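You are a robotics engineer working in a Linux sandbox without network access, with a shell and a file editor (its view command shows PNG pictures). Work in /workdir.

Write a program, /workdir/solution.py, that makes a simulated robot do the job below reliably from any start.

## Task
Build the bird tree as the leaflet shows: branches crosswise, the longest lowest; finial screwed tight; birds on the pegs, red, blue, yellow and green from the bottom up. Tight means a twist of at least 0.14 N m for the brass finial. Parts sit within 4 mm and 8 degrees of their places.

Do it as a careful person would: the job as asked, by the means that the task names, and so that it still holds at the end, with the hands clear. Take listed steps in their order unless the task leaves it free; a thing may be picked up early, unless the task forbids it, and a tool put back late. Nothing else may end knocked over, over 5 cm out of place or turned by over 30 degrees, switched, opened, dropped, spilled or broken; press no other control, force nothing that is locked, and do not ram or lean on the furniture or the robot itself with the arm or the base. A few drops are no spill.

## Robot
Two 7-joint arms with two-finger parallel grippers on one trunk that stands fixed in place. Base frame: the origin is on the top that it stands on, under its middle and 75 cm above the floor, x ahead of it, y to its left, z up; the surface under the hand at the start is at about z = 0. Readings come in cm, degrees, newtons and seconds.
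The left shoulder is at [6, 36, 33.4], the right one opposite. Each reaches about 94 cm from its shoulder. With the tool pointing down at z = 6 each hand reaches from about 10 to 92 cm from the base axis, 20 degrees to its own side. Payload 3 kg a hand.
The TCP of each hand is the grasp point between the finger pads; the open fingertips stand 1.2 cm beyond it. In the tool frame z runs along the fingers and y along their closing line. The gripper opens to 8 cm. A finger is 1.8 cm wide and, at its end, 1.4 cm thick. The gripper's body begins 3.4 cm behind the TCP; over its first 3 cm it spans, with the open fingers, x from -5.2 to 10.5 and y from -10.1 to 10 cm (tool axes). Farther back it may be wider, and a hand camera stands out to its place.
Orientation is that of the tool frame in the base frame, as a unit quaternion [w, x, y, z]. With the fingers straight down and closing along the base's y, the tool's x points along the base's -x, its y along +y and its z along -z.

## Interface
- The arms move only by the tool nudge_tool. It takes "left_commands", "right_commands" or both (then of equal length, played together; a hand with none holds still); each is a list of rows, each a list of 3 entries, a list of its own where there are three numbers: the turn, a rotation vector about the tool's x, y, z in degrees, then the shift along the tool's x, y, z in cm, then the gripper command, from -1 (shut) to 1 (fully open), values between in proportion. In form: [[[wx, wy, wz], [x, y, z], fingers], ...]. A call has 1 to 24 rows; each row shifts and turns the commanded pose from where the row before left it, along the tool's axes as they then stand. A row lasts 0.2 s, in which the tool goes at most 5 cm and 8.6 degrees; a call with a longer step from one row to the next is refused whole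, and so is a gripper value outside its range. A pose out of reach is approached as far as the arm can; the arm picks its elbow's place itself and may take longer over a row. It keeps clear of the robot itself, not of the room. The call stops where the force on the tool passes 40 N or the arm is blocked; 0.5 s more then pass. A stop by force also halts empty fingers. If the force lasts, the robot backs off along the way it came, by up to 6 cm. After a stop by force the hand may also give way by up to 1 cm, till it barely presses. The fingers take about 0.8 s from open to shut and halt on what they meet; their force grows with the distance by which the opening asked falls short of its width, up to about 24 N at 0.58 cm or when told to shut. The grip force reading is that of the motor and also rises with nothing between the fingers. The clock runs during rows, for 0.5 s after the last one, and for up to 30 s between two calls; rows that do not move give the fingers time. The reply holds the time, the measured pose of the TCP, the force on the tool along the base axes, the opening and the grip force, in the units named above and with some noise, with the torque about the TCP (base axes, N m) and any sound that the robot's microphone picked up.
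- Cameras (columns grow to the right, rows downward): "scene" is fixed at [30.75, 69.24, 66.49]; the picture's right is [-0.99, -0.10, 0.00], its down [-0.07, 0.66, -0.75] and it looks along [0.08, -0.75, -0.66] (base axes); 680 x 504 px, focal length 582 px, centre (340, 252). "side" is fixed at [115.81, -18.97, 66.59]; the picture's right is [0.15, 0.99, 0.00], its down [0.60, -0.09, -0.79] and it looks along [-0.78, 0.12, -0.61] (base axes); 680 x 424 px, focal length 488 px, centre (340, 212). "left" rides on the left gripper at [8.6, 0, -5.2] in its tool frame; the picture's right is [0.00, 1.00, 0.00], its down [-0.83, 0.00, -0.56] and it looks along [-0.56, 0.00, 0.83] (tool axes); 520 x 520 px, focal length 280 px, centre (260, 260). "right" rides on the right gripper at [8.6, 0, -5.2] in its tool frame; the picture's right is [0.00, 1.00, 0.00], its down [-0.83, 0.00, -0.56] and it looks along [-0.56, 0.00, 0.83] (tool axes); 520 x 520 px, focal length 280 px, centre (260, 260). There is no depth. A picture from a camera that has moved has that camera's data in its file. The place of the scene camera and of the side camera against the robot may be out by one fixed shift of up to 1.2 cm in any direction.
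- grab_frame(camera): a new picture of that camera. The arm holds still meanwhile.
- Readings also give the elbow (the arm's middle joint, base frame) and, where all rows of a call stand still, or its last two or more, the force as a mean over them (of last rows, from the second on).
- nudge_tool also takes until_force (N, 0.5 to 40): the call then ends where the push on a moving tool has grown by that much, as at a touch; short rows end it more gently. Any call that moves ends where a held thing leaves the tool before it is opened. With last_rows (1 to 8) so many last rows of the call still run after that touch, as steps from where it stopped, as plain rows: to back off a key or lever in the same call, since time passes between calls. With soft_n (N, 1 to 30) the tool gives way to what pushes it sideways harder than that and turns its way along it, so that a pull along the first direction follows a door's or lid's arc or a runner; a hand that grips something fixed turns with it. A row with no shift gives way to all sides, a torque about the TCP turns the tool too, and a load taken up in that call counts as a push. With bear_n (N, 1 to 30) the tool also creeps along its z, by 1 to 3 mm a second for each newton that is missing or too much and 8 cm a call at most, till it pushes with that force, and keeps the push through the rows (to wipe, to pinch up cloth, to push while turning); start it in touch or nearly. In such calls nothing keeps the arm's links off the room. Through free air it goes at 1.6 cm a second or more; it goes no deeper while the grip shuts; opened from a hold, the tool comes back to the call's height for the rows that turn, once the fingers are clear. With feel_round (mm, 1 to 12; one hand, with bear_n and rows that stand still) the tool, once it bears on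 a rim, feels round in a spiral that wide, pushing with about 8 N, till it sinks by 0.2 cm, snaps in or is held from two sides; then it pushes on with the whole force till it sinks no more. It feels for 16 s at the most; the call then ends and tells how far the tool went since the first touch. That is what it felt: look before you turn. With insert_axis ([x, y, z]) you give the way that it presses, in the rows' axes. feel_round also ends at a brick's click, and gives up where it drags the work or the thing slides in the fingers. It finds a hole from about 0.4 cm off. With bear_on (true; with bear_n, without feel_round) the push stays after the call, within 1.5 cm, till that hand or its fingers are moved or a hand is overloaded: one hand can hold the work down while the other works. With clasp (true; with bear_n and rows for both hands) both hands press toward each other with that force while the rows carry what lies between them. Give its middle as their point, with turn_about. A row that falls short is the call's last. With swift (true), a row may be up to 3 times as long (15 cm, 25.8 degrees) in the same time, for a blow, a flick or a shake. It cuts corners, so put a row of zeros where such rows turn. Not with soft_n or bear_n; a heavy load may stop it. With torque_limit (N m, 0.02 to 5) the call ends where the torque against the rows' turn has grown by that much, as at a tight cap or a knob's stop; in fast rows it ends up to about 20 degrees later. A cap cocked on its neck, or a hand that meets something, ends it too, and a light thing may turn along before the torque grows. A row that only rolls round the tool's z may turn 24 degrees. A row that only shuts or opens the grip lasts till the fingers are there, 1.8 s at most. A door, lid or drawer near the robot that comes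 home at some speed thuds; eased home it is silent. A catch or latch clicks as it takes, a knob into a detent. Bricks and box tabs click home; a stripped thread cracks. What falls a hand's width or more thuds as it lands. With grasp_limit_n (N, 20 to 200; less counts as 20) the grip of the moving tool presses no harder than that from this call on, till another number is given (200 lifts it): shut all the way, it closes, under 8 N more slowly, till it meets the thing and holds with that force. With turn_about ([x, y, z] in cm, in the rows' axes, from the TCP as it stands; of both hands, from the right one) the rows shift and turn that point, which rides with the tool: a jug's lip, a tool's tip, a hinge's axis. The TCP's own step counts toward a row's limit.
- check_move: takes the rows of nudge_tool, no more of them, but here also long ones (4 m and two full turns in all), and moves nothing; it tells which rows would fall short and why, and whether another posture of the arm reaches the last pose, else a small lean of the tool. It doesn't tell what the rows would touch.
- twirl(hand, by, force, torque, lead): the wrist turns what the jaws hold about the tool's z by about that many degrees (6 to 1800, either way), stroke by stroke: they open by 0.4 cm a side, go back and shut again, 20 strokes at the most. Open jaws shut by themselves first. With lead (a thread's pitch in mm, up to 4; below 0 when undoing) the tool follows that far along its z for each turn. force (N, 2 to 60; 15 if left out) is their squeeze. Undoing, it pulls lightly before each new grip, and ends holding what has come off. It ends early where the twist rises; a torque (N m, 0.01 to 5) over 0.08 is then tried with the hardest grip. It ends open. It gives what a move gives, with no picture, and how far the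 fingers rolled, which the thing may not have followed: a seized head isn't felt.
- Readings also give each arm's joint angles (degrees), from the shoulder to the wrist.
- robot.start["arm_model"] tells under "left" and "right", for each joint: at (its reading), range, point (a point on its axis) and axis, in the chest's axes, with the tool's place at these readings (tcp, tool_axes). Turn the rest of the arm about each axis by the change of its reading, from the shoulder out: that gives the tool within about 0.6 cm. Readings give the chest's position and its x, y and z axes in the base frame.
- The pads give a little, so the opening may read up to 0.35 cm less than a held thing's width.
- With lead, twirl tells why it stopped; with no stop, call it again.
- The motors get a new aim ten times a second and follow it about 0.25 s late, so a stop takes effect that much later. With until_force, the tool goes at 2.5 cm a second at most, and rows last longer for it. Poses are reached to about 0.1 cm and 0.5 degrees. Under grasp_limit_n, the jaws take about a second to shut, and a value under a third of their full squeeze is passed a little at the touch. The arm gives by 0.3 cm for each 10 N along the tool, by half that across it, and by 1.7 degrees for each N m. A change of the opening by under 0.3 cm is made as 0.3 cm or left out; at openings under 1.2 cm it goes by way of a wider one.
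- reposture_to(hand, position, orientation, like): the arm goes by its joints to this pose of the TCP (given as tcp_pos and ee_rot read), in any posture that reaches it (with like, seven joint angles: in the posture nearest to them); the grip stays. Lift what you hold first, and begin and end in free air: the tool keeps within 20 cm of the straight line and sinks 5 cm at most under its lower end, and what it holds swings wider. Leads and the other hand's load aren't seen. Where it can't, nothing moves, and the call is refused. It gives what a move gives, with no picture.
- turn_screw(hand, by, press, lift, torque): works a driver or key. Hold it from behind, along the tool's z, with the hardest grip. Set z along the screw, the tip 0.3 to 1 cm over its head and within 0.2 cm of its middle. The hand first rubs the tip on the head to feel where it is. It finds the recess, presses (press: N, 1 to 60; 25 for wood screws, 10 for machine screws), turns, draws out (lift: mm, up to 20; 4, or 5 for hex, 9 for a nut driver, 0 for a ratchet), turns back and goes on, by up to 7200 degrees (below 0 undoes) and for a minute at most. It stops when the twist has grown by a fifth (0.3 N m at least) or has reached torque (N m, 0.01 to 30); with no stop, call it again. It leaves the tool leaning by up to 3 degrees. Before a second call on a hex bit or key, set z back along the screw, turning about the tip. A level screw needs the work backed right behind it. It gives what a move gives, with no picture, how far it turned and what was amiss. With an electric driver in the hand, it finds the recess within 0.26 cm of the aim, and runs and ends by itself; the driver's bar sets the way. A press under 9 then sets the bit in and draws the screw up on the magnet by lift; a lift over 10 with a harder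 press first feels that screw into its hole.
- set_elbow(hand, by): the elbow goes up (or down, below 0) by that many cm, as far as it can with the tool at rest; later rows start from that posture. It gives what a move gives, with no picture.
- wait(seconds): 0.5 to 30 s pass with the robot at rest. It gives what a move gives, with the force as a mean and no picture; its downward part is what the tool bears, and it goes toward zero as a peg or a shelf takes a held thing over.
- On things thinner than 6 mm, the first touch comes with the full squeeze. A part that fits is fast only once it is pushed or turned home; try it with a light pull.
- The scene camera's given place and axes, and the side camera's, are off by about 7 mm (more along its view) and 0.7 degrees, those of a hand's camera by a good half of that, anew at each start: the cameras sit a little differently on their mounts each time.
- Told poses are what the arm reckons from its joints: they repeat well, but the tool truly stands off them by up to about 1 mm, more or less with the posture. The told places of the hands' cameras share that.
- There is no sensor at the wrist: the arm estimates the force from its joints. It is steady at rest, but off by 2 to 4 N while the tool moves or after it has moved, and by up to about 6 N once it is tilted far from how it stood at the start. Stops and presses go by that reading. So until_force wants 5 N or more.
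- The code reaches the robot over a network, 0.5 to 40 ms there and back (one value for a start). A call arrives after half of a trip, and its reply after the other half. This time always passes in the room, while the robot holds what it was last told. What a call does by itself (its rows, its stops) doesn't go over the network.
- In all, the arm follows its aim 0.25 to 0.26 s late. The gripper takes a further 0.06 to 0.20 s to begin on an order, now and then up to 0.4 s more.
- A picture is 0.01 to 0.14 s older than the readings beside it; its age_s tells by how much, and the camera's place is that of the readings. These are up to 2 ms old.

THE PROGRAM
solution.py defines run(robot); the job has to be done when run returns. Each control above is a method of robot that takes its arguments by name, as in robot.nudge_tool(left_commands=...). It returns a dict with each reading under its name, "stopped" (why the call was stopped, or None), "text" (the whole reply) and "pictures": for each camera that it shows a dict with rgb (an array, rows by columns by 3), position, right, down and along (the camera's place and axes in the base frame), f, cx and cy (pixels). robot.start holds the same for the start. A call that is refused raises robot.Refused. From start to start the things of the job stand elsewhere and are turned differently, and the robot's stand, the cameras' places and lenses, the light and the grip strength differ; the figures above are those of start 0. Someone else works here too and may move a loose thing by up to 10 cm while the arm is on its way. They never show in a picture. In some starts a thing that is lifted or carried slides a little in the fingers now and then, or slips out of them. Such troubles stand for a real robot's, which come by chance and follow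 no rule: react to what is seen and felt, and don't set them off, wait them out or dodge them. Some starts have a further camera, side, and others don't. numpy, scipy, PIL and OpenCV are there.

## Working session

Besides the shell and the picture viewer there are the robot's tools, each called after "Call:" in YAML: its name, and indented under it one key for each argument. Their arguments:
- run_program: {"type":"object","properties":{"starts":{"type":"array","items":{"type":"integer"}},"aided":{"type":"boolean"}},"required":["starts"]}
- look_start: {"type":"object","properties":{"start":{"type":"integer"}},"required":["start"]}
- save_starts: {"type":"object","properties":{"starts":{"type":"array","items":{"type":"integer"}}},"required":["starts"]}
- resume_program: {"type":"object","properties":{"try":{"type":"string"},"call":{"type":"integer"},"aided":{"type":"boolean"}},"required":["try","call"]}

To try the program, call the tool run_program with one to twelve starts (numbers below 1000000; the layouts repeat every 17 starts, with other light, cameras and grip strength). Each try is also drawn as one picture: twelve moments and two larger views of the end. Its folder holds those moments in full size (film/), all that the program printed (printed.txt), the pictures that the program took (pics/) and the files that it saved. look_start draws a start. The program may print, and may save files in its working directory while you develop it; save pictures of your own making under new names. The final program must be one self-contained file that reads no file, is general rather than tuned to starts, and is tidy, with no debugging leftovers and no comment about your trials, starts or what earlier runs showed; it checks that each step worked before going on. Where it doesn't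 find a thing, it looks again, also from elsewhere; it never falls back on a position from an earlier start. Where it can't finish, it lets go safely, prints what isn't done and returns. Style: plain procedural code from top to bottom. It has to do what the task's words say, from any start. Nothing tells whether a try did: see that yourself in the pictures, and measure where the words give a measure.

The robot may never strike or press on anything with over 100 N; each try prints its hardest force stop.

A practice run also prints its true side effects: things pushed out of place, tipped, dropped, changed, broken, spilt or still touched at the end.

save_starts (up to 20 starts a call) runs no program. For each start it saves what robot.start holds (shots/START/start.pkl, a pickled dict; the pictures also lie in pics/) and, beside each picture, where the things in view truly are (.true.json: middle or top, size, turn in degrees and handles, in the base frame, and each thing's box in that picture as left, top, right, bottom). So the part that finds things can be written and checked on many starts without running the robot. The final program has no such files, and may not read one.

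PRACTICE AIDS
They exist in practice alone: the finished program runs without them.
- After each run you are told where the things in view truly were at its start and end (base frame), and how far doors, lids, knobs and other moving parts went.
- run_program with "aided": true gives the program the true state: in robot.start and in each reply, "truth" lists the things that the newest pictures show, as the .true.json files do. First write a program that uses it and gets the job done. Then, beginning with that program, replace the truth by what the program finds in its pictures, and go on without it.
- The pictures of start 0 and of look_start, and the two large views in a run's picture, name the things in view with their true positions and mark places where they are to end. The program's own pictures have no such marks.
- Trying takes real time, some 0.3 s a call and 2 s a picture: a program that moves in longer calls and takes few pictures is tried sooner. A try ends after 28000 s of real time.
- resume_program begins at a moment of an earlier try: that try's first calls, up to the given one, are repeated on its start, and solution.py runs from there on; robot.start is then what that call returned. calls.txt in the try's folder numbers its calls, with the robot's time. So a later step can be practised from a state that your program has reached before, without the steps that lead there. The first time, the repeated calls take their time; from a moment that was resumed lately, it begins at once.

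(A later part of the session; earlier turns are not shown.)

```bash
cd /workdir && cat src/i_act.py
```

```text
# ---------------------------------------------------------------- keeping track of the parts

GOOD_MATCH, FAIR_MATCH = 0.68, 0.55


def shows(part, pose, view):
    """Whether a picture has a clear sight of a part's middle."""
    middle = centre_of(part.shape, pose)[None]
    seen = apply(inv(eye_of(view)), middle)
    hidden = any(crossing(seen, np.zeros(3), box_planes(box))[1][0] for box in covers_for(part, pose)(view))
    return not hidden and pick_pixels(view.free, project(view, middle))[0]


def lose(part, place):
    part.hand, part.pose, part.built, part.last_place = None, None, False, place


def refit(part, views):
    """Fits a loose part anew to close pictures; it counts as lost if it is not there any more."""
    place, heading = centre_of(part.shape, part.pose), heading_of(part.pose[:, 2 if part.kind == "stem" else 0])
    fit = settled(part, part.pose, views)
    if fit[1] < GOOD_MATCH:
        fit = max(fit, fit_at(part, place, heading, views), key=lambda fit: fit[1])
    part.pose = fit[0]
    if fit[1] < FAIR_MATCH:
        lose(part, place)


def update_surroundings(target, views):
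    """Fits a part anew, and with it those near by that have been moved."""
    middle = centre_of(target.shape, target.pose)
    refit(target, views)
    for part in job.parts:
        if part is not target and part.pose is not None and not part.built and norm(centre_of(part.shape, part.pose) - middle) < 16:
            clear = [view for view in views if shows(part, part.pose, view)]
            if len(clear) == len(views) and colour_cover(part.shape.pieces[:1], part.pose[None], views, part.kind)[0] < 0.25:
                refit(part, views)
    find_parts(job.parts, views, GOOD_MATCH)


def search(part):
    """Looks for a lost part: first where it was last, then all over the table, then from in between."""
    around = floor_grid(np.array([-6.0, 6]), np.array([-6.0, 6]), 0).reshape(-1, 3) + part.last_place * (1, 1, 0)
    views = []
    for spots in (list(around), table_spots((-9, 11), (-36, -18, 0, 18, 36)),
                  table_spots((-20, 1, 18), (-48, -27, -9, 9, 27, 48))):
        views += views_of_table(spots, 28)
        find_parts(job.parts, views, FAIR_MATCH)
        if part.pose is not None:
            return
    raise Setback("it was not found")


def check_hold(part):
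    if job.now[part.hand + "_width"] < 0.6 * part.width:
        lose(part, tool_pose(part.hand)[:3, 3])
        raise Setback("it slipped out of the fingers")


def fit_in_hand(part, views):
    """Fits a held part to its hand's pictures; it stays near where it was unless it has plainly slid."""
    check_hold(part)
    covers, fits = covers_for(part, views[0].tool @ part.in_hand), []
    pivot = shift(*apply(part.in_hand, part.shape.middle[None])[0] * (part.shape.outline[0] == 0))
    for spread in np.array([(0.07, 0.05, 0.07, 1.2, 1.5, 2), (0.4, 0.08, 0.4, 3, 8, 5)]):
        def posed(numbers):
            return pivot @ nudge(numbers[:6] * spread) @ inv(pivot) @ part.in_hand

        def placing(numbers, view):
            return inv(eye_of(view)) @ view.tool @ posed(numbers) @ swell(part.shape, numbers[6])

        numbers, quality, _ = fit_edges(part.shape, placing, 7, views, part.kind, covers)
        fits.append((quality - 0.05 * len(fits), posed(numbers)))
    quality, part.in_hand = max(fits, key=lambda fit: fit[0])
    return quality


def fit_mate(part, views):
    """Fits the thing that a part is to go on to the pictures of the hand that brings it."""
    mate = mate_of(part)
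    spread = {None: (0.1, 0.1, 0.05, 0, 0, 0.3), "stem": (0.15, 0.15, 0.07, 0.8, 0.8, 2), "branch": (0.2, 0.2, 0.15, 2, 2, 2.5)}
    pose, quality = fit_pose(mate.shape, mate.seat, views, spread[mate.kind], mate.kind, covers_for(mate, mate.seat))
    if quality > 0.4:
        mate.pose = pose
    return quality


# ---------------------------------------------------------------- taking hold and letting go

def move(hand, goal, pace=4.0):
    stopped = slide(hand, goal, pace)
    if stopped:
        raise Setback(stopped)


def feel_to(hand, goal, pace, force):
    """Moves toward a pose till something is touched; tells how far short of it that was."""
    stopped = slide(hand, goal, pace, until_force=force)
    if stopped and "left the tool" in stopped:
        raise Setback(stopped)
    return norm(goal[:3, 3] - tool_pose(hand)[:3, 3]) if stopped else 0.0


def withdraw(hand, distance):
    """Takes the hand away from what it is close to, upward or backward, whichever leaves more room."""
    job.moving, tool = hand, job.aim[hand]
    ways = [up * np.array([0, 0, 1]) - (1 - up) * tool[:3, 2] for up in (1, 0.5, 0)]
    paths = [np.array([moved(tool, way / norm(way) * step) for step in np.linspace(0, distance, 7)[1:]]) for way in ways]
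    cloud, boxes = carried_cloud(hand), obstacles(hand)
    move(hand, max(paths, key=lambda path: -np.exp(-4 * least_gap(path, cloud, boxes)).sum())[-1], 1.5)


def views_beside(hand, tool, back):
    """Pictures from either side, some way behind a pose that the tool is to reach."""
    park(HANDS[hand == "left"])
    steps, cloud, boxes = sidesteps(back), carried_cloud(hand), obstacles(hand)
    for side, more in product((0, 1), (1.5, 2.1)):
        wider = list(steps)
        wider[side] = sidesteps(back)[side] * np.array([1, more, 1])
        roomy = least_gap(tool[None] @ shift(*wider[side]), cloud, boxes)[0] > 0.9
        if roomy and np.isfinite(best_postures(hand, tool[None], 0.3, wider)[1][0]):
            steps = wider
    go_to(hand, tool, steps)
    first = look(hand)
    move(hand, tool @ shift(*steps[1]))
    return [first, look(hand)]


def widest_opening(hand, part, tool, width):
    """How far the jaws can open round a part without touching anything else."""
    more = np.array([0, 0.3, 0.6, 0.9, 1.2])
    room = room_for(hand, part, np.array([tool] * len(more)), width + more, [(0, 0, 0), (0, 0, -2), (0, 0, -4)])
    return width + JAW_ROOM + more[room > 0.7 * min(room[0], 0.4)].max(initial=0)


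def pick_up(part):
    """Chooses a grasp, looks at the part from just behind it, takes it and lifts it."""
    hand, grasp = choose_grasp(part, HANDS)
    if hand is None:
        job.failed = []
        lose(part, centre_of(part.shape, part.pose))
        raise Setback("there is no room to take it")
    tool = part.pose @ grasp.taken
    set_opening(hand, widest_opening(hand, part, tool, grasp.width))
    update_surroundings(part, views_beside(hand, tool, LOOK_BACK))
    if part.pose is None:
        raise Setback("it is not where it was")
    _, grasp = choose_grasp(part, [hand], like=tool)
    if grasp is None or norm((part.pose @ grasp.taken - tool)[:3, 3]) > 2.5:
        raise Setback("it lies otherwise than it did")
    tool = part.pose @ grasp.taken
    opening = widest_opening(hand, part, tool, grasp.width)
    if abs(opening - job.now[hand + "_width"]) > 0.25:
        set_opening(hand, opening)
    move(hand, tool @ shift(z=1 - LOOK_BACK))
    if feel_to(hand, tool, 0.5, 7) > 0.35:
        raise Setback("the hand met something on its way")
    reached = tool_pose(hand)
    if abs(set_opening(hand, 0) + 0.12 - grasp.width) > min(0.35, 0.55 * grasp.width):
        set_opening(hand, opening)
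        raise Setback("the jaws did not close on it as they should")
    part.hand, part.width, part.in_hand = hand, grasp.width, inv(grasp.held)
    part.in_hand[[0, 2], 3] += (inv(reached) @ tool)[[0, 2], 3]
    withdraw(hand, 3)
    fit_in_hand(part, [look(hand)])


def let_go(part, back):
    """Opens the jaws and backs off."""
    hand, tool = part.hand, job.aim[part.hand]
    set_opening(hand, widest_opening(hand, part, tool, part.width))
    part.hand, part.pose = None, tool @ part.in_hand
    move(hand, tool @ shift(z=-back), 1.0)


def put_down(part):
    """Puts a held part on a free spot of the board, upright if the grasp allows."""
    hand, (tool, upright) = part.hand, choose_stopover(part)
    if tool is None:
        raise Setback("there is no room to put it down")
    go_to(hand, tool, [(0, 0, -4)])
    move(hand, tool @ shift(z=-1.5))
    check_hold(part)
    feel_to(hand, tool, 0.25, 5)
    let_go(part, LOOK_BACK)
    if upright:
        part.pose = shift(*part.pose[:2, 3], BOARD_TOP) @ turn("z", heading_of(part.pose[:, 0]))


# ---------------------------------------------------------------- putting a part in its place

TRIAL_OFFSETS = [(0, 0, 0)] + [turn("z", angle)[:3, 0] * radius for radius, step in ((0.14, 60), (0.27, 40))
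                               for angle in range(0, 360, step)]


def choose_seat(part, like=None):
    """The best seat for a held part and the height above it to let go at, or None. With like, one near that seat."""
    poses = seats(part)[0]
    cost, drop = (values[0] for values in mount_costs(part.hand, part, inv(part.in_hand)[None], np.array([part.width])))
    if like is not None:
        cost[(norm(rotation_between(like, poses), axis=1) > 20) | (norm(poses[:, :3, 3] - like[:3, 3], axis=1) > 2)] = np.inf
    return (poses[cost.argmin()], drop[cost.argmin()]) if np.isfinite(cost.min()) else (None, None)


def height_above(part, seat, axis):
    return ((tool_pose(part.hand) @ part.in_hand - seat)[:3, 3]) @ axis[:3, 2]


def thread_on(part, seat, drop):
    """Lowers a held part onto its mate, and tries again close by when it meets a rim."""
    hand, (poses, entry) = part.hand, seats(part)
    axis, tool = poses[0], seat @ inv(part.in_hand)
    engaged = {"stem": entry - 0.6, "spacer": entry - 1.3, "branch": entry - 1.3, "finial": entry + 0.1}.get(part.kind, 0.35)
    for offset in TRIAL_OFFSETS:
        aim = moved(tool, offset)
        move(hand, raised(aim, axis, entry + 0.4), 1.0)
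        feel_to(hand, raised(aim, axis, max(drop, engaged - 0.5, 0.05)), 0.15, 5)
        if height_above(part, seat, axis) < engaged:
            if drop < engaged - 0.5:
                feel_to(hand, raised(aim, axis, drop), 0.3, 8)
            return
        move(hand, raised(aim, axis, entry + 0.4), 1.0)
    raise Setback("it would not go on")


def screw_tight(part):
    """Turns the finial till the twist passes what counts as tight."""
    hand, tight = part.hand, False
    for _ in range(7):
        reply = call("twirl", hand=hand, by=720, force=20, torque=0.2, lead=1.0)
        job.aim[hand], job.grip[hand] = tool_pose(hand), job.now[hand + "_width"] / 4 - 1
        tight = "rose to the torque" in reply["text"]
        if tight or reply["stopped"]:
            break
    return tight


def is_seated(part, views):
    """Whether some pictures show a part on its seat."""
    fit_mate(part, views)
    seat = mate_of(part).pose @ inv(mate_of(part).seat) @ part.seat
    spread = (0.15, 0.15, 0.25, 2, 2, 0 if part.kind in ROUND_KINDS else 4)
    pose, quality = fit_pose(part.shape, seat, views, spread, part.kind, covers_for(part, seat))
    off = norm(centre_of(part.shape, pose) - centre_of(part.shape, seat))
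    return quality > FAIR_MATCH and off < 0.4 and norm(rotation_between(seat, pose)[:2]) < 8


def confirm(part, hand):
    """Looks at a part's seat from one side after another till it is seen there."""
    part.pose, part.built = part.seat, True
    poses = view_poses(centre_of(part.shape, part.seat), 20, range(0, 360, 30), (-60, -45))
    extra, views = np.zeros(len(poses)), []
    for _ in range(5):
        view = look_from(hand, poses, extra)
        if view is None:
            break
        views.append(view)
        extra += np.where(norm(rotation_between(view.tool, poses), axis=1) < 40, np.inf, 0)
        if len(views) > 1 and is_seated(part, views[-2:]):
            return
    lose(part, part.seat[:3, 3])
    raise Setback("it is not seen in its place")


def mount(part):
    """Puts a held part in its place; false if it is not held in a way that allows that."""
    hand = part.hand
    seat, drop = choose_seat(part)
    if seat is None:
        return False
    poses, entry = seats(part)
    views = views_beside(hand, raised(seat @ inv(part.in_hand), poses[0], entry + 0.7), AIM_BACK)
    fit_in_hand(part, views)
    fit_mate(part, views)
    seat, drop = choose_seat(part, like=seat)
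    if seat is None:
        raise Setback("it has turned in the fingers")
    move(hand, raised(seat @ inv(part.in_hand), poses[0], entry + 0.7) @ shift(z=-AIM_BACK))
    thread_on(part, seat, -0.3 if part.kind == "stem" else drop)
    if part.kind == "finial":
        screw_tight(part)
    let_go(part, AIM_BACK)
    if part.kind in ("stem", *ROUND_KINDS):
        seat = seats(part)[0][0]
    part.seat = mate_of(part).seat @ inv(mate_of(part).pose) @ seat
    confirm(part, hand)
    return True


# ---------------------------------------------------------------- the job

def recover(part):
    """After a setback: notes a lost part and takes the hand out of any tight spot."""
    hand = job.moving
    try:
        if part.hand is not None:
            check_hold(part)
    except Setback:
        set_opening(hand, 4)
    if part.pose is not None and job.tried:
        job.failed.append(job.tried)
    if least_gap(job.aim[hand][None], carried_cloud(hand), obstacles(hand))[0] < 1:
        withdraw(hand, 4)


def install(part):
    """Works on a part till it is seen in its place; false if that does not come about."""
    job.worked_out, job.failed = {}, []
    for _ in range(14):
        try:
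            if part.hand is None and part.pose is None:
                search(part)
            if part.hand is None:
                pick_up(part)
            if mount(part):
                return True
            put_down(part)
        except Setback as trouble:
            print("%s: %s" % (part.name, trouble))
            recover(part)
    return False


def prepare(robot):
    wake_up(robot)
    views = get_bearings()
    job.parts = kit()
    find_parts(job.parts, views)
    job.unseen = []


def take_awkward_first(part):
    """Of the loose parts that are just like one, lets the one that leans most be the next."""
    alike = [other for other in job.parts if other.kind == part.kind and other.shape is part.shape and not other.built]
    other = max(alike, key=lambda other: -1 if other.pose is None else lean_of(other.pose) // 15)
    part.pose, other.pose = other.pose, part.pose


def build():
    for part in job.parts:
        if part.built:
            continue
        take_awkward_first(part)
        if not install(part):
            break
    for hand in HANDS:
        park(hand)


def run(robot):
    prepare(robot)
    build()
```

```bash
cd /workdir && cat src/a_base.py src/b_shapes.py src/c_arm.py
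```

```text
"""Builds the bird tree: stem, spacers and branches, finial, birds.

Lengths are in cm and angles in degrees. A pose is a 4 x 4 matrix in the base frame.
Each part is found by fitting its shape to the hand cameras' pictures, carried along
paths checked against a model of the table, and looked at again once it is in place.
"""
from itertools import product
from types import SimpleNamespace

import cv2
import numpy as np
from numpy.linalg import inv, norm
from scipy import ndimage
from scipy.spatial import ConvexHull
from scipy.spatial.transform import Rotation

HANDS = ("left", "right")
job = SimpleNamespace()


class Setback(Exception):
    """A step did not work as planned; the caller looks again and retries."""


# ---------------------------------------------------------------- geometry

def shift(x=0.0, y=0.0, z=0.0):
    pose = np.eye(4)
    pose[:3, 3] = x, y, z
    return pose


def spin(vector):
    """The pose that turns by a rotation vector."""
    pose = np.eye(4)
    pose[:3, :3] = Rotation.from_rotvec(vector, degrees=True).as_matrix()
    return pose


def turn(axis, angle):
    return spin([angle * (axis == name) for name in "xyz"])


def apply(pose, points):
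    return points @ np.swapaxes(pose[..., :3, :3], -1, -2) + pose[..., None, :3, 3]


def moved(pose, offset):
    return shift(*offset) @ pose


def rotation_between(a, b):
    """The rotation vector from pose a to pose b, in a's axes."""
    relative = np.swapaxes(a[..., :3, :3], -1, -2) @ b[..., :3, :3]
    return Rotation.from_matrix(relative).as_rotvec(degrees=True)


def heading_of(vector):
    return np.degrees(np.arctan2(vector[1], vector[0]))


def lean_of(pose):
    return np.degrees(np.arccos(np.clip(pose[..., 2, 2], -1, 1)))


def pointing(heading, tilt=0.0):
    """The tool's turn when its camera looks toward a heading; a positive tilt lowers the camera."""
    return turn("z", heading) @ turn("y", 180 - tilt)


def block(low, high, frame=np.eye(4), rounding=0.0):
    """An obstacle: a box between two corners in a frame, with rounded edges."""
    low, high = np.array(low, float), np.array(high, float)
    return frame @ shift(*(low + high) / 2), (high - low) / 2 - rounding, rounding


def ball(centre, radius):
    return shift(*centre), np.zeros(3), radius


def skin(box, spacing):
    """Points spread over the faces of a box."""
    frame, half = box[0], box[1] + box[2]
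    ticks = [np.linspace(-h, h, int(np.ceil(2 * h / spacing)) + 1) for h in half]
    points = np.array(list(product(*ticks)))
    return apply(frame, points[(np.abs(points) > half - 1e-6).any(1)])


def gaps(points, boxes):
    """The distance of each point to the nearest of some boxes, below zero inside one."""
    points = points.astype(np.float32)
    nearest = np.full(points.shape[:-1], 50, np.float32)
    for frame, half, rounding in boxes:
        frame = inv(frame).astype(np.float32)
        beyond = np.abs(points @ frame[:3, :3].T + frame[:3, 3]) - half.astype(np.float32)
        x, y, z = np.moveaxis(beyond, -1, 0)
        outside = np.sqrt(np.maximum(x, 0) ** 2 + np.maximum(y, 0) ** 2 + np.maximum(z, 0) ** 2)
        inside = np.minimum(np.maximum(np.maximum(x, y), z), 0)
        nearest = np.minimum(nearest, outside + inside - rounding)
    return nearest


# ---------------------------------------------------------------- the shapes of the kit

BOARD_TOP, BOARD_HALF = 1.2, (13.5, 44.0)
BASE_TOP, BASE_HALF, STEM_FOOT = 4.0, 5.5, 1.8
STEM_WOOD, STEM_LENGTH = 19.2, 20.0
SPACER_HEIGHT, BRANCH_THICKNESS, PEG_HEIGHT = 3.2, 1.0, 0.85
BRANCH_LENGTHS = (23.0, 20.0, 15.0, 12.0)
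BIRD_COLOURS, ROUND_KINDS = ("red", "blue", "yellow", "green"), ("spacer", "finial")


def lathe(profile, frame=np.eye(4), sides=20):
    """The corners of a turned piece, given as (radius, height) pairs."""
    angles = (np.arange(sides) + 0.5) * 2 * np.pi / sides
    return apply(frame, np.array([(r * np.cos(a), r * np.sin(a), z) for r, z in profile for a in angles]))


def egg(radii, frame, rings=11):
    angles = np.linspace(0.1, np.pi - 0.1, rings)
    return apply(frame, lathe(zip(np.sin(angles), np.cos(angles)), sides=2 * rings) * radii)


def brick(low, high, frame=np.eye(4)):
    return apply(frame, np.array(list(product(*zip(low, high))), float))


def square(half, z):
    return lathe([(half * np.sqrt(2), z)], sides=4)


def edge_samples(start, end, facing, other_facing, piece):
    length = norm(end - start)
    count = int(np.ceil(length / (0.25 + 0.02 * length)))
    return [(*(start + (end - start) * (k + 0.5) / count), *((end - start) / count), *facing, *other_facing, piece)
            for k in range(count)]


def make_shape(pieces, rims=(), stressed=(), **more):
    """A shape of convex pieces, with points along their edges and along the rims of its holes.

    The edges of the stressed pieces count for more in a fit.
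    """
    planes, samples = [], []
    for piece, corners in enumerate(pieces):
        hull = ConvexHull(corners)
        planes.append(np.unique(hull.equations.round(4), axis=0))
        for face, side in product(range(len(hull.simplices)), range(3)):
            other = hull.neighbors[face, side]
            facing, other_facing = hull.equations[[face, other], :3]
            if other > face and facing @ other_facing < 0.9999:
                samples += edge_samples(*corners[np.delete(hull.simplices[face], side)], facing, other_facing, piece)
    for corners, up in rims:
        for start, end in zip(corners, np.roll(corners, 1, 0)):
            samples += edge_samples(start, end, (0, 0, up), (0, 0, up), -1)
    samples = np.array(samples)
    keep = np.ones(len(samples), bool)
    for (piece, walls), sign in product(enumerate(planes), (0.03, -0.03)):
        beside = samples[:, :3] + sign * (samples[:, 6:9] - samples[:, 9:12])
        keep &= (samples[:, 12] == piece) | (samples[:, 12] < 0) | ((beside @ walls[:, :3].T + walls[:, 3]).max(1) > 0)
    point, run, facing, other_facing, piece = np.split(samples[keep], [3, 6, 9, 12], 1)
    crease = ((facing * other_facing).sum(1) < 0.6) | (piece[:, 0] < 0)
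    return SimpleNamespace(pieces=pieces, corners=np.vstack(pieces), planes=planes, point=point, run=run, facing=facing,
                           other_facing=other_facing, piece=piece[:, 0], crease=crease,
                           stress=np.where(np.isin(piece[:, 0], stressed), 5, 1), **more)


def base_shape():
    return make_shape([brick((-BASE_HALF, -BASE_HALF, BASE_TOP - 0.01), (BASE_HALF, BASE_HALF, BASE_TOP))],
                      [(square(0.63, BASE_TOP), 1)], middle=np.array([0, 0, BASE_TOP]), outline=(BASE_HALF, BASE_HALF))


def stem_shape():
    """Its frame is at the lower end, z along it."""
    pieces = [brick((-0.58, -0.58, 0.02), (0.58, 0.58, STEM_WOOD - 0.02)), lathe([(0.25, STEM_WOOD), (0.25, STEM_LENGTH)], sides=12)]
    return make_shape(pieces, stressed=[1], middle=np.array([0, 0, 9.6]), outline=(9.0, 0.65), boxes=[block((-0.6, -0.6, 0), (0.6, 0.6, STEM_LENGTH))])


def spacer_shape():
    return make_shape([lathe([(1.5, 0), (1.5, SPACER_HEIGHT)])],
                      [(lathe([(0.93, 0)]), -1), (lathe([(0.93, SPACER_HEIGHT)]), 1)], middle=np.array([0, 0, 1.6]),
                      outline=(0, 1.6),
                      boxes=[block((-1.5, -1.5, -0.1), (1.5, 1.5, 3.3), rounding=0.9)])


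def branch_shape(length):
    """Its frame is under the hub, x along it."""
    half, top = length / 2, BRANCH_THICKNESS
    corners = [shift(x * (half - 0.6), y * 0.3) for x, y in product((-1, 1), repeat=2)]
    pegs = [shift(side * (half - 1.1), 0, top) for side in (-1, 1)]
    pieces = [np.vstack([lathe([(0.59, 0.02), (0.59, top - 0.02)], corner, 16) for corner in corners]),
              brick((-1.39, -1.39, 0.02), (1.39, 1.39, top - 0.02))]
    pieces += [lathe([(0.18, 0), (0.18, PEG_HEIGHT - 0.15), (0.08, PEG_HEIGHT)], peg, 12) for peg in pegs]
    boxes = [block((-half, -0.9, 0), (half, 0.9, top)), block((-1.4, -1.4, 0), (1.4, 1.4, top))]
    boxes += [block((-0.25, -0.25, 0), (0.25, 0.25, PEG_HEIGHT), peg) for peg in pegs]
    return make_shape(pieces, [(square(0.65, top), 1), (square(0.65, 0), -1)], [2, 3], middle=np.array([0, 0, 0.5]),
                      outline=(half - 0.9, 0.95), boxes=boxes, pegs=pegs)


def finial_shape():
    return make_shape([lathe([(1.21, 0), (1.21, 1.58), (0.62, 2.54), (0.02, 3.03)], sides=24)],
                      middle=np.array([0, 0, 1.2]), outline=(0, 1.25),
                      boxes=[block((-1.25, -1.25, -0.2), (1.25, 1.25, 3.0), rounding=0.9)])


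def bird_shape():
    """Its frame is under the foot, x where the beak points."""
    tail = (0, -0.52, -0.13), (1.6, 0.52, 0.13), shift(-2.1, 0, 2.21) @ turn("y", 35)
    body = [(1.4 * np.sqrt(1 - ((z - 1.1) / 1.7) ** 2), z) for z in np.arange(0, 2.8, 0.3)]
    pieces = [lathe(body, sides=24), egg((0.87, 0.87, 0.88), shift(0.3, 0, 2.84), 13), brick(*tail),
              lathe([(0.27, -0.6), (0.01, 0)], shift(1.78, 0, 2.85) @ turn("y", 90), 10)]
    pieces += [egg((0.96, 0.22, 0.61), shift(-0.19, side * 1.26, 1.41) @ turn("y", 22), 9) for side in (-1, 1)]
    boxes = [block((-1.4, -1.4, -0.25), (1.4, 1.4, 2.6), rounding=1.25), ball((0.3, 0, 2.84), 0.87), block(*tail)]
    return make_shape(pieces, middle=np.array([0, 0, 1.5]), outline=(0, 1.45), boxes=boxes)


def kit():
    """All parts in the order in which they go on, each with the level of the tree that it belongs to."""
    def part(name, kind, shape, level):
        return SimpleNamespace(name=name, kind=kind, shape=shape, level=level, pose=None, hand=None, built=False,
                               last_place=job.site[:3, 3])

    spacer, bird = spacer_shape(), bird_shape()
    parts = [part("stem", "stem", stem_shape(), 0)]
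    for level, length in enumerate(BRANCH_LENGTHS):
        parts += [part("spacer %d" % (level + 1), "spacer", spacer, level),
                  part("%d cm branch" % length, "branch", branch_shape(length), level)]
    parts.append(part("finial", "finial", finial_shape(), 4))
    for (level, colour), which in product(enumerate(BIRD_COLOURS), ("first", "second")):
        parts.append(part("%s %s bird" % (which, colour), colour, bird, level))
    return parts


def furniture(site):
    """The board, the base between its cleats, and the two rests for the stem."""
    (x, y), half = BOARD_HALF, BASE_HALF
    return [block((-x, -y, -1), (x, y, BOARD_TOP), site), block((-half, -half, 0), (half, half, BASE_TOP), site),
            block((-half - 1, -2.8, 0), (half + 1, 2.8, 2.3), site), block((-2.8, -half - 1, 0), (2.8, half + 1, 2.3), site),
            block((-12.6, -33.5, 0), (-9, -32.5, 1.9), site), block((-12.6, -20.9, 0), (-9, -19.9, 1.9), site)]


def part_boxes(part, pose):
    return [(pose @ frame, half, rounding) for frame, half, rounding in part.shape.boxes]


# ---------------------------------------------------------------- the robot's body

CAMERA_MOUNT = shift(8.64, 0, -5.2) @ turn("y", -34.2) @ turn("z", 90)
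EASY_POSTURE = np.array([0, 10, 0, 110, 0, 65, -45.0])
POSTURE_WEIGHTS = np.array([0.2, 0.2, 1.0, 0.1, 0.4, 0.2, 0.1])
ARM_RADII = np.array([7.5, 8.5, 7, 7, 4.5, 4.5, 6.5, 6, 6, 5.5, 5.5])


def tool_pose(hand):
    w, x, y, z = job.now[hand + "_ee_rot"]
    return shift(*job.now[hand + "_tcp_pos"]) @ spin(Rotation.from_quat([x, y, z, w]).as_rotvec(degrees=True))


def posture(hand):
    return np.array(job.now[hand + "_joint angles"], float)


def finger_boxes(opening):
    near = opening / 2
    return [block((-0.9, near, -1.2), (0.9, near + 1.4, 1.2), turn("z", side)) for side in (0, 180)] + \
           [block((-1.05, near + 0.4, -3.6), (1.05, near + 2.7, -1.2), turn("z", side)) for side in (0, 180)]


def hand_boxes(hand):
    """The gripper's body with its camera and the wrist's last link, in the tool frame."""
    return [block((-2.0, -10.2, -11.5), (2.0, 10.2, -3.4)),
            block((-5.2, -1.7, -8.2), (-2.0, 1.7, -4.4)),
            block((-1.4, -1.4, -2.8), (1.4, 1.4, 0.1), CAMERA_MOUNT),
            block((0, -0.6, -0.6), (6.5, 0.6, 0.6), shift(2, 0, -9.7) @ turn("y", -26)),
            block((-3.2, -3.5, -10.5), (3.2, 3.5, -8.5)),
            block((-4.4, -4.4, -16), (4.4, 10, -10.4), turn("z", 0 if hand == "left" else 180))]


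def finger_points(opening):
    return np.vstack([skin(box, 0.4) for box in finger_boxes(opening)])


def body_points(hand):
    return np.vstack([skin(box, 1.0 if k == 5 else 0.65) for k, box in enumerate(hand_boxes(hand))])


def arm_axes(hand, postures):
    """Points on the joint axes, their directions and the tool's pose, for many postures."""
    model = job.robot.start["arm_model"][hand]
    frame = np.tile(job.chest, (len(postures), 1, 1))
    points, axes = [], []
    for point, axis, change in zip(np.array(model["point"]), np.array(model["axis"]), (postures - model["at"]).T):
        points.append(frame[:, :3, :3] @ point + frame[:, :3, 3])
        axes.append(frame[:, :3, :3] @ axis)
        step = np.tile(np.eye(4), (len(postures), 1, 1))
        step[:, :3, :3] = Rotation.from_rotvec(np.outer(change, axis), degrees=True).as_matrix()
        step[:, :3, 3] = point - step[:, :3, :3] @ point
        frame = frame @ step
    tool = shift(*model["tcp"])
    tool[:3, :3] = np.transpose(model["tool_axes"])
    return np.stack(points, 1), np.stack(axes, 1), frame @ tool


def arm_balls(hand, postures):
    """Centres of the balls that cover an arm from the upper arm to the wrist, and the tool's pose."""
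    points, axes, tool = arm_axes(hand, postures)
    upper, elbow, wrist = points[:, 2], points[:, 3], points[:, 4]
    back = axes[:, 4] * np.sign(((elbow - wrist) * axes[:, 4]).sum(1, keepdims=True))
    strut, behind = wrist + 7.5 * axes[:, 5], tool[:, :3, 3] - 19.5 * tool[:, :3, 2]
    centres = [upper, elbow, wrist + 32 * back, wrist + 23 * back, strut + 16 * back, strut + 8 * back,
               strut, wrist, (wrist + behind) / 2, behind, behind - 5 * tool[:, :3, 2]]
    return np.stack(centres, 1), tool


def solve_arm(hand, goals, postures, relax=False):
    """Postures that reach the goals, from given ones on, and their ease: 1 is ample, below 0 is out of reach."""
    low, high = np.transpose(job.robot.start["arm_model"][hand]["range"])
    postures = np.array(postures, float)
    rounds = 45 if relax else 14
    for count in range(rounds):
        points, axes, tool = arm_axes(hand, postures)
        twist = np.radians(np.einsum("nij,nj->ni", tool[:, :3, :3], rotation_between(tool, goals)))
        error = np.hstack([(goals[:, :3, 3] - tool[:, :3, 3]) / 30, twist])
        jacobian = np.concatenate([np.cross(axes, tool[:, None, :3, 3] - points) / 30, axes], 2)
        undo = jacobian @ inv(np.swapaxes(jacobian, 1, 2) @ jacobian + 0.003 * np.eye(6))
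        step = np.degrees(np.einsum("nij,nj->ni", undo, error))
        if relax and count < rounds - 10:
            pull = 0.3 * POSTURE_WEIGHTS * (EASY_POSTURE - postures)
            pull += np.maximum(low + 28 - postures, 0) - np.maximum(postures - high + 28, 0)
            step += pull - np.einsum("nij,nkj,nk->ni", undo, jacobian, pull)
        postures += step * np.minimum(1, 25 / (np.abs(step).max(1, keepdims=True) + 1e-9))
        if relax:
            postures[:, 6] = (postures[:, 6] - EASY_POSTURE[6] + 180) % 360 - 180 + EASY_POSTURE[6]
        postures[:, :6] = np.clip(postures[:, :6], low[:6], high[:6])
    agility = np.linalg.svd(jacobian, compute_uv=False)[:, -1]
    leeway = np.minimum(postures - low, high - postures).min(1)
    return postures, np.where(norm(error, axis=1) < 0.004, np.minimum((agility - 0.08) / 0.08, (leeway - 2) / 10), -1)


def best_postures(hand, goals, least_ease=0.5, steps=()):
    """For each goal an easy, free posture near the present one, and its cost (infinite if there is none).

    From that posture the tool can also make some steps along its own axes.
    """
    now = posture(hand)
    seeds = np.array([now, EASY_POSTURE, EASY_POSTURE + (0, 0, 0, 0, 80, 0, 0), EASY_POSTURE - (0, 0, 0, 0, 80, 0, 0)])
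    repeated = np.repeat(goals, len(seeds), 0)
    postures, ease = solve_arm(hand, repeated, np.tile(seeds, (len(goals), 1)), relax=True)
    for step in steps:
        ease = np.minimum(ease, solve_arm(hand, repeated @ shift(*step), postures)[1])
    good = (ease > least_ease) & (arm_gap(hand, postures) > 1 + 2 * least_ease)
    cost = np.sqrt(((postures - EASY_POSTURE) ** 2) @ POSTURE_WEIGHTS) / 60 + np.abs(postures - now).max(1) / 200
    cost = np.where(good, cost + 3 * np.maximum(1 - ease, 0), np.inf).reshape(len(goals), -1)
    return postures.reshape(len(goals), -1, 7)[np.arange(len(goals)), cost.argmin(1)], cost.min(1)


# ---------------------------------------------------------------- what is in the way

def obstacles(hand, without=None):
    """All that a hand must keep clear of: first the ground, then the robot, the leaflet and the parts.

    A hand that waits for its turn will find the other arm at rest.
    """
    other = HANDS[hand == "left"]
    centres, tool = arm_balls(other, (posture(other) if hand == job.moving else job.rest[other])[None])
    boxes = job.ground + job.fixed + job.unseen + job.leaflet
    boxes += [ball(centre, radius + 1) for centre, radius in zip(centres[0], ARM_RADII)]
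    boxes += [(tool[0] @ frame, half, 1.0) for frame, half, _ in hand_boxes(other) + finger_boxes(8)]
    for part in job.parts:
        if part.pose is not None and part.hand is None and part is not without:
            boxes += part_boxes(part, part.pose)
    return boxes


def clustered(points):
    """Points in equally long groups that each lie close together, with the groups' centres and radii."""
    cell = np.unique(np.floor(points / 3.5), axis=0, return_inverse=True)[1].ravel()
    groups = [points[cell == k] for k in range(cell.max() + 1)]
    groups = np.array([np.resize(group[first:first + 24], (24, 3)) for group in groups for first in range(0, len(group), 24)])
    centres = (groups.min(1) + groups.max(1)) / 2
    return groups, centres, norm(groups - centres[:, None], axis=2).max(1)


def least_gap(poses, cloud, boxes):
    """For each pose, the least distance from a clustered cloud that rides on it to some boxes, 3 at most."""
    groups, centres, radii = cloud
    least, placed, middle = np.full(len(poses), 3.0), apply(poses, centres), centres.mean(0)
    reach, middles = (norm(centres - middle, axis=1) + radii).max(), apply(poses, middle[None])[:, 0]
    for box in boxes:
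        near = np.flatnonzero((gaps(middles, [box]) - reach < least) & (least > -0.3))
        if len(near):
            gap = gaps(placed[near], [box])
            least[near] = np.minimum(least[near], (gap + radii).min(1))
            pose, group = np.nonzero((gap - radii < least[near, None]) & (least[near, None] > -0.3))
            np.minimum.at(least, near[pose], gaps(apply(poses[near[pose]], groups[group]), [box]).min(1))
    return least


def arm_gap(hand, postures):
    return (gaps(arm_balls(hand, postures)[0], obstacles(hand)) - ARM_RADII).min(1)


def carried_cloud(hand):
    """The hand as it is, with what it holds, as points in the tool frame."""
    points = [job.body[hand][0].reshape(-1, 3), finger_points(job.now[hand + "_width"])]
    for part in job.parts:
        if part.hand == hand:
            points += [skin(box, 0.8) for box in part_boxes(part, part.in_hand)]
    return clustered(np.unique(np.vstack(points), axis=0))


# ---------------------------------------------------------------- moving

def call(control, **arguments):
    reply = getattr(job.robot, control)(**arguments)
    job.now = {**job.now, **reply}
    return reply


def slide(hand, goal, pace=4.0, **options):
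    """Moves the tool straight to a pose, by at most pace cm a row; tells why it stopped early, if so."""
    tool = job.aim[hand]
    way, twist = goal[:3, 3] - tool[:3, 3], rotation_between(tool, goal)
    count = int(max(1, np.ceil(norm(way) / pace), np.ceil(norm(twist) / 7)))
    rows = []
    for _ in range(count):
        rows.append([(twist / count).tolist(), (way @ tool[:3, :3] / count).tolist(), job.grip[hand]])
        tool = tool @ spin(twist / count)
    rows.append([[0, 0, 0], [0, 0, 0], job.grip[hand]])
    for first in range(0, count, 24):
        stopped = call("nudge_tool", **{hand + "_commands": rows[first:first + 24]}, **options)["stopped"]
        if stopped:
            job.aim[hand] = tool_pose(hand)
            return stopped
    job.aim[hand] = goal
    return None


def set_opening(hand, opening):
    job.grip[hand] = float(np.clip(opening / 4 - 1, -1, 1))
    call("nudge_tool", **{hand + "_commands": [[[0, 0, 0], [0, 0, 0], job.grip[hand]]]})
    return job.now[hand + "_width"]


def leg_is_free(hand, start, end, cloud, boxes):
    """Whether the straight way between two postures is free; it may begin and end close to things."""
    tools = arm_axes(hand, np.linspace(start, end, 9))[2]
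    length = norm(np.diff(apply(tools, cloud[1]), axis=0), axis=2).max(1).sum()
    count = int(length / 1.5) + 3
    centres, tools = arm_balls(hand, np.linspace(start, end, count))
    line = np.linspace(tools[0, :3, 3], tools[-1, :3, 3], count)
    if norm(tools[:, :3, 3] - line, axis=1).max() > 17 or tools[:, 2, 3].min() < line[:, 2].min() - 3.5:
        return False
    gap = np.minimum(least_gap(tools, cloud, boxes), (gaps(centres, boxes) - ARM_RADII).min(1))
    gone = np.linspace(0, length, count)
    wanted = np.minimum(gap[0] - 0.15 + 0.12 * gone, gap[-1] - 0.15 + 0.12 * gone[::-1])
    return (gap >= np.minimum(wanted, 1.8)).all()


def detours(hand, start):
    """Postures above and behind a given one, through which a way may lead."""
    tool = arm_axes(hand, start[None])[2][0]
    home = job.chest[:3, 3] + job.robot.start["arm_model"][hand]["point"][0] - tool[:3, 3]
    home *= (1, 1, 0) / norm(home[:2])
    offsets = [(0, 0, rise) - back * tool[:3, 2] + inward * home
               for rise, back, inward in [(5, 0, 0), (0, 7, 0), (11, 0, 0), (8, 8, 0), (18, 0, 0), (18, 0, 10),
                                          (26, 0, 5), (34, 0, 12), (22, 0, -10)]]
    postures, ease = solve_arm(hand, np.array([moved(tool, offset) for offset in offsets]), [start] * len(offsets))
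    return [start] + list(postures[ease > 0.2])


def find_way(hand, start, end):
    """The shortest free chain of postures between two, or None."""
    cloud, boxes = carried_cloud(hand), obstacles(hand)
    leaving, arriving = detours(hand, start), detours(hand, end)
    stops = np.array(leaving + arriving + [job.rest[hand], (leaving[-1] + arriving[-1]) / 2])
    last, extra = len(leaving), len(stops) - 2
    chains = [(0, a, *middle, last + b, last) for a, b, middle in
              product(range(len(leaving)), range(len(arriving)), [(), (extra,), (extra + 1,)])]
    chains = [list(dict.fromkeys(chain)) for chain in chains]
    chains.sort(key=lambda chain: np.abs(np.diff(stops[chain], axis=0)).max(1).sum() + 10 * len(chain))
    free = {}
    for chain in chains:
        legs = list(zip(chain, chain[1:]))
        if all(free.get(leg, True) for leg in legs):
            for leg in legs:
                if leg not in free:
                    free[leg] = leg_is_free(hand, *stops[list(leg)], cloud, boxes)
                if not free[leg]:
                    break
            else:
                return stops[chain[1:]]
    return None


def travel(hand, goal, end):
    """Takes the arm through free air to a pose, which it reaches in a given posture."""
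    job.moving = hand
    way = find_way(hand, posture(hand), end)
    if way is None:
        raise Setback("no free way for the %s arm" % hand)
    for stop, pose in zip(way, list(arm_axes(hand, way)[2][:-1]) + [goal]):
        x, y, z, w = Rotation.from_matrix(pose[:3, :3]).as_quat()
        try:
            stopped = call("reposture_to", hand=hand, position=pose[:3, 3].tolist(), orientation=[w, x, y, z],
                           like=stop.tolist())["stopped"]
        except job.robot.Refused as refusal:
            raise Setback("a move was refused: %s" % refusal)
        job.aim[hand] = tool_pose(hand) if stopped else pose
        if stopped:
            raise Setback(stopped)


def go_to(hand, pose, steps):
    """Takes the tool to the first of some steps off a pose, in a posture from which it can slide to all of them."""
    park(HANDS[hand == "left"])
    job.tried, goal = (hand, pose), pose @ shift(*steps[0])
    end, cost = best_postures(hand, pose[None], 0, steps)
    if np.isinf(cost[0]):
        raise Setback("it is out of the %s arm's reach" % hand)
    travel(hand, goal, solve_arm(hand, goal[None], end)[0][0])


def rest_pose(hand):
    return shift(38, 42 if hand == "left" else -42, 44) @ pointing(0)


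def park(hand):
    if np.abs(posture(hand) - job.rest[hand]).max() > 8:
        travel(hand, rest_pose(hand), job.rest[hand])


def wake_up(robot):
    vars(job).clear()
    job.robot, job.now = robot, dict(robot.start)
    job.chest = shift(*robot.start["chest position"])
    job.chest[:3, :3] = np.transpose(robot.start["chest axes"])
    job.aim = {hand: tool_pose(hand) for hand in HANDS}
    job.grip = {hand: job.now[hand + "_width"] / 4 - 1 for hand in HANDS}
    job.lens, job.cast = {hand: np.eye(4) for hand in HANDS}, {}
    job.body = {hand: clustered(body_points(hand)) for hand in HANDS}
    job.rest = {hand: solve_arm(hand, rest_pose(hand)[None], [EASY_POSTURE], relax=True)[0][0] for hand in HANDS}
    job.ground = [block((-200, -200, -50), (200, 200, 0))]
    job.fixed = [block((-4, -4, -5), (4, 4, 120), rounding=3), block((-8, -8, -5), (8, 8, 12), rounding=5)]
    for side in (-36, 36):
        job.fixed += [block((-10, side - 9, -9), (14, side + 9, 30), rounding=8), ball((6, side, 33), 12)]
    job.parts, job.leaflet, job.unseen, job.failed, job.moving, job.tried = [], [], [], [], None, None
```

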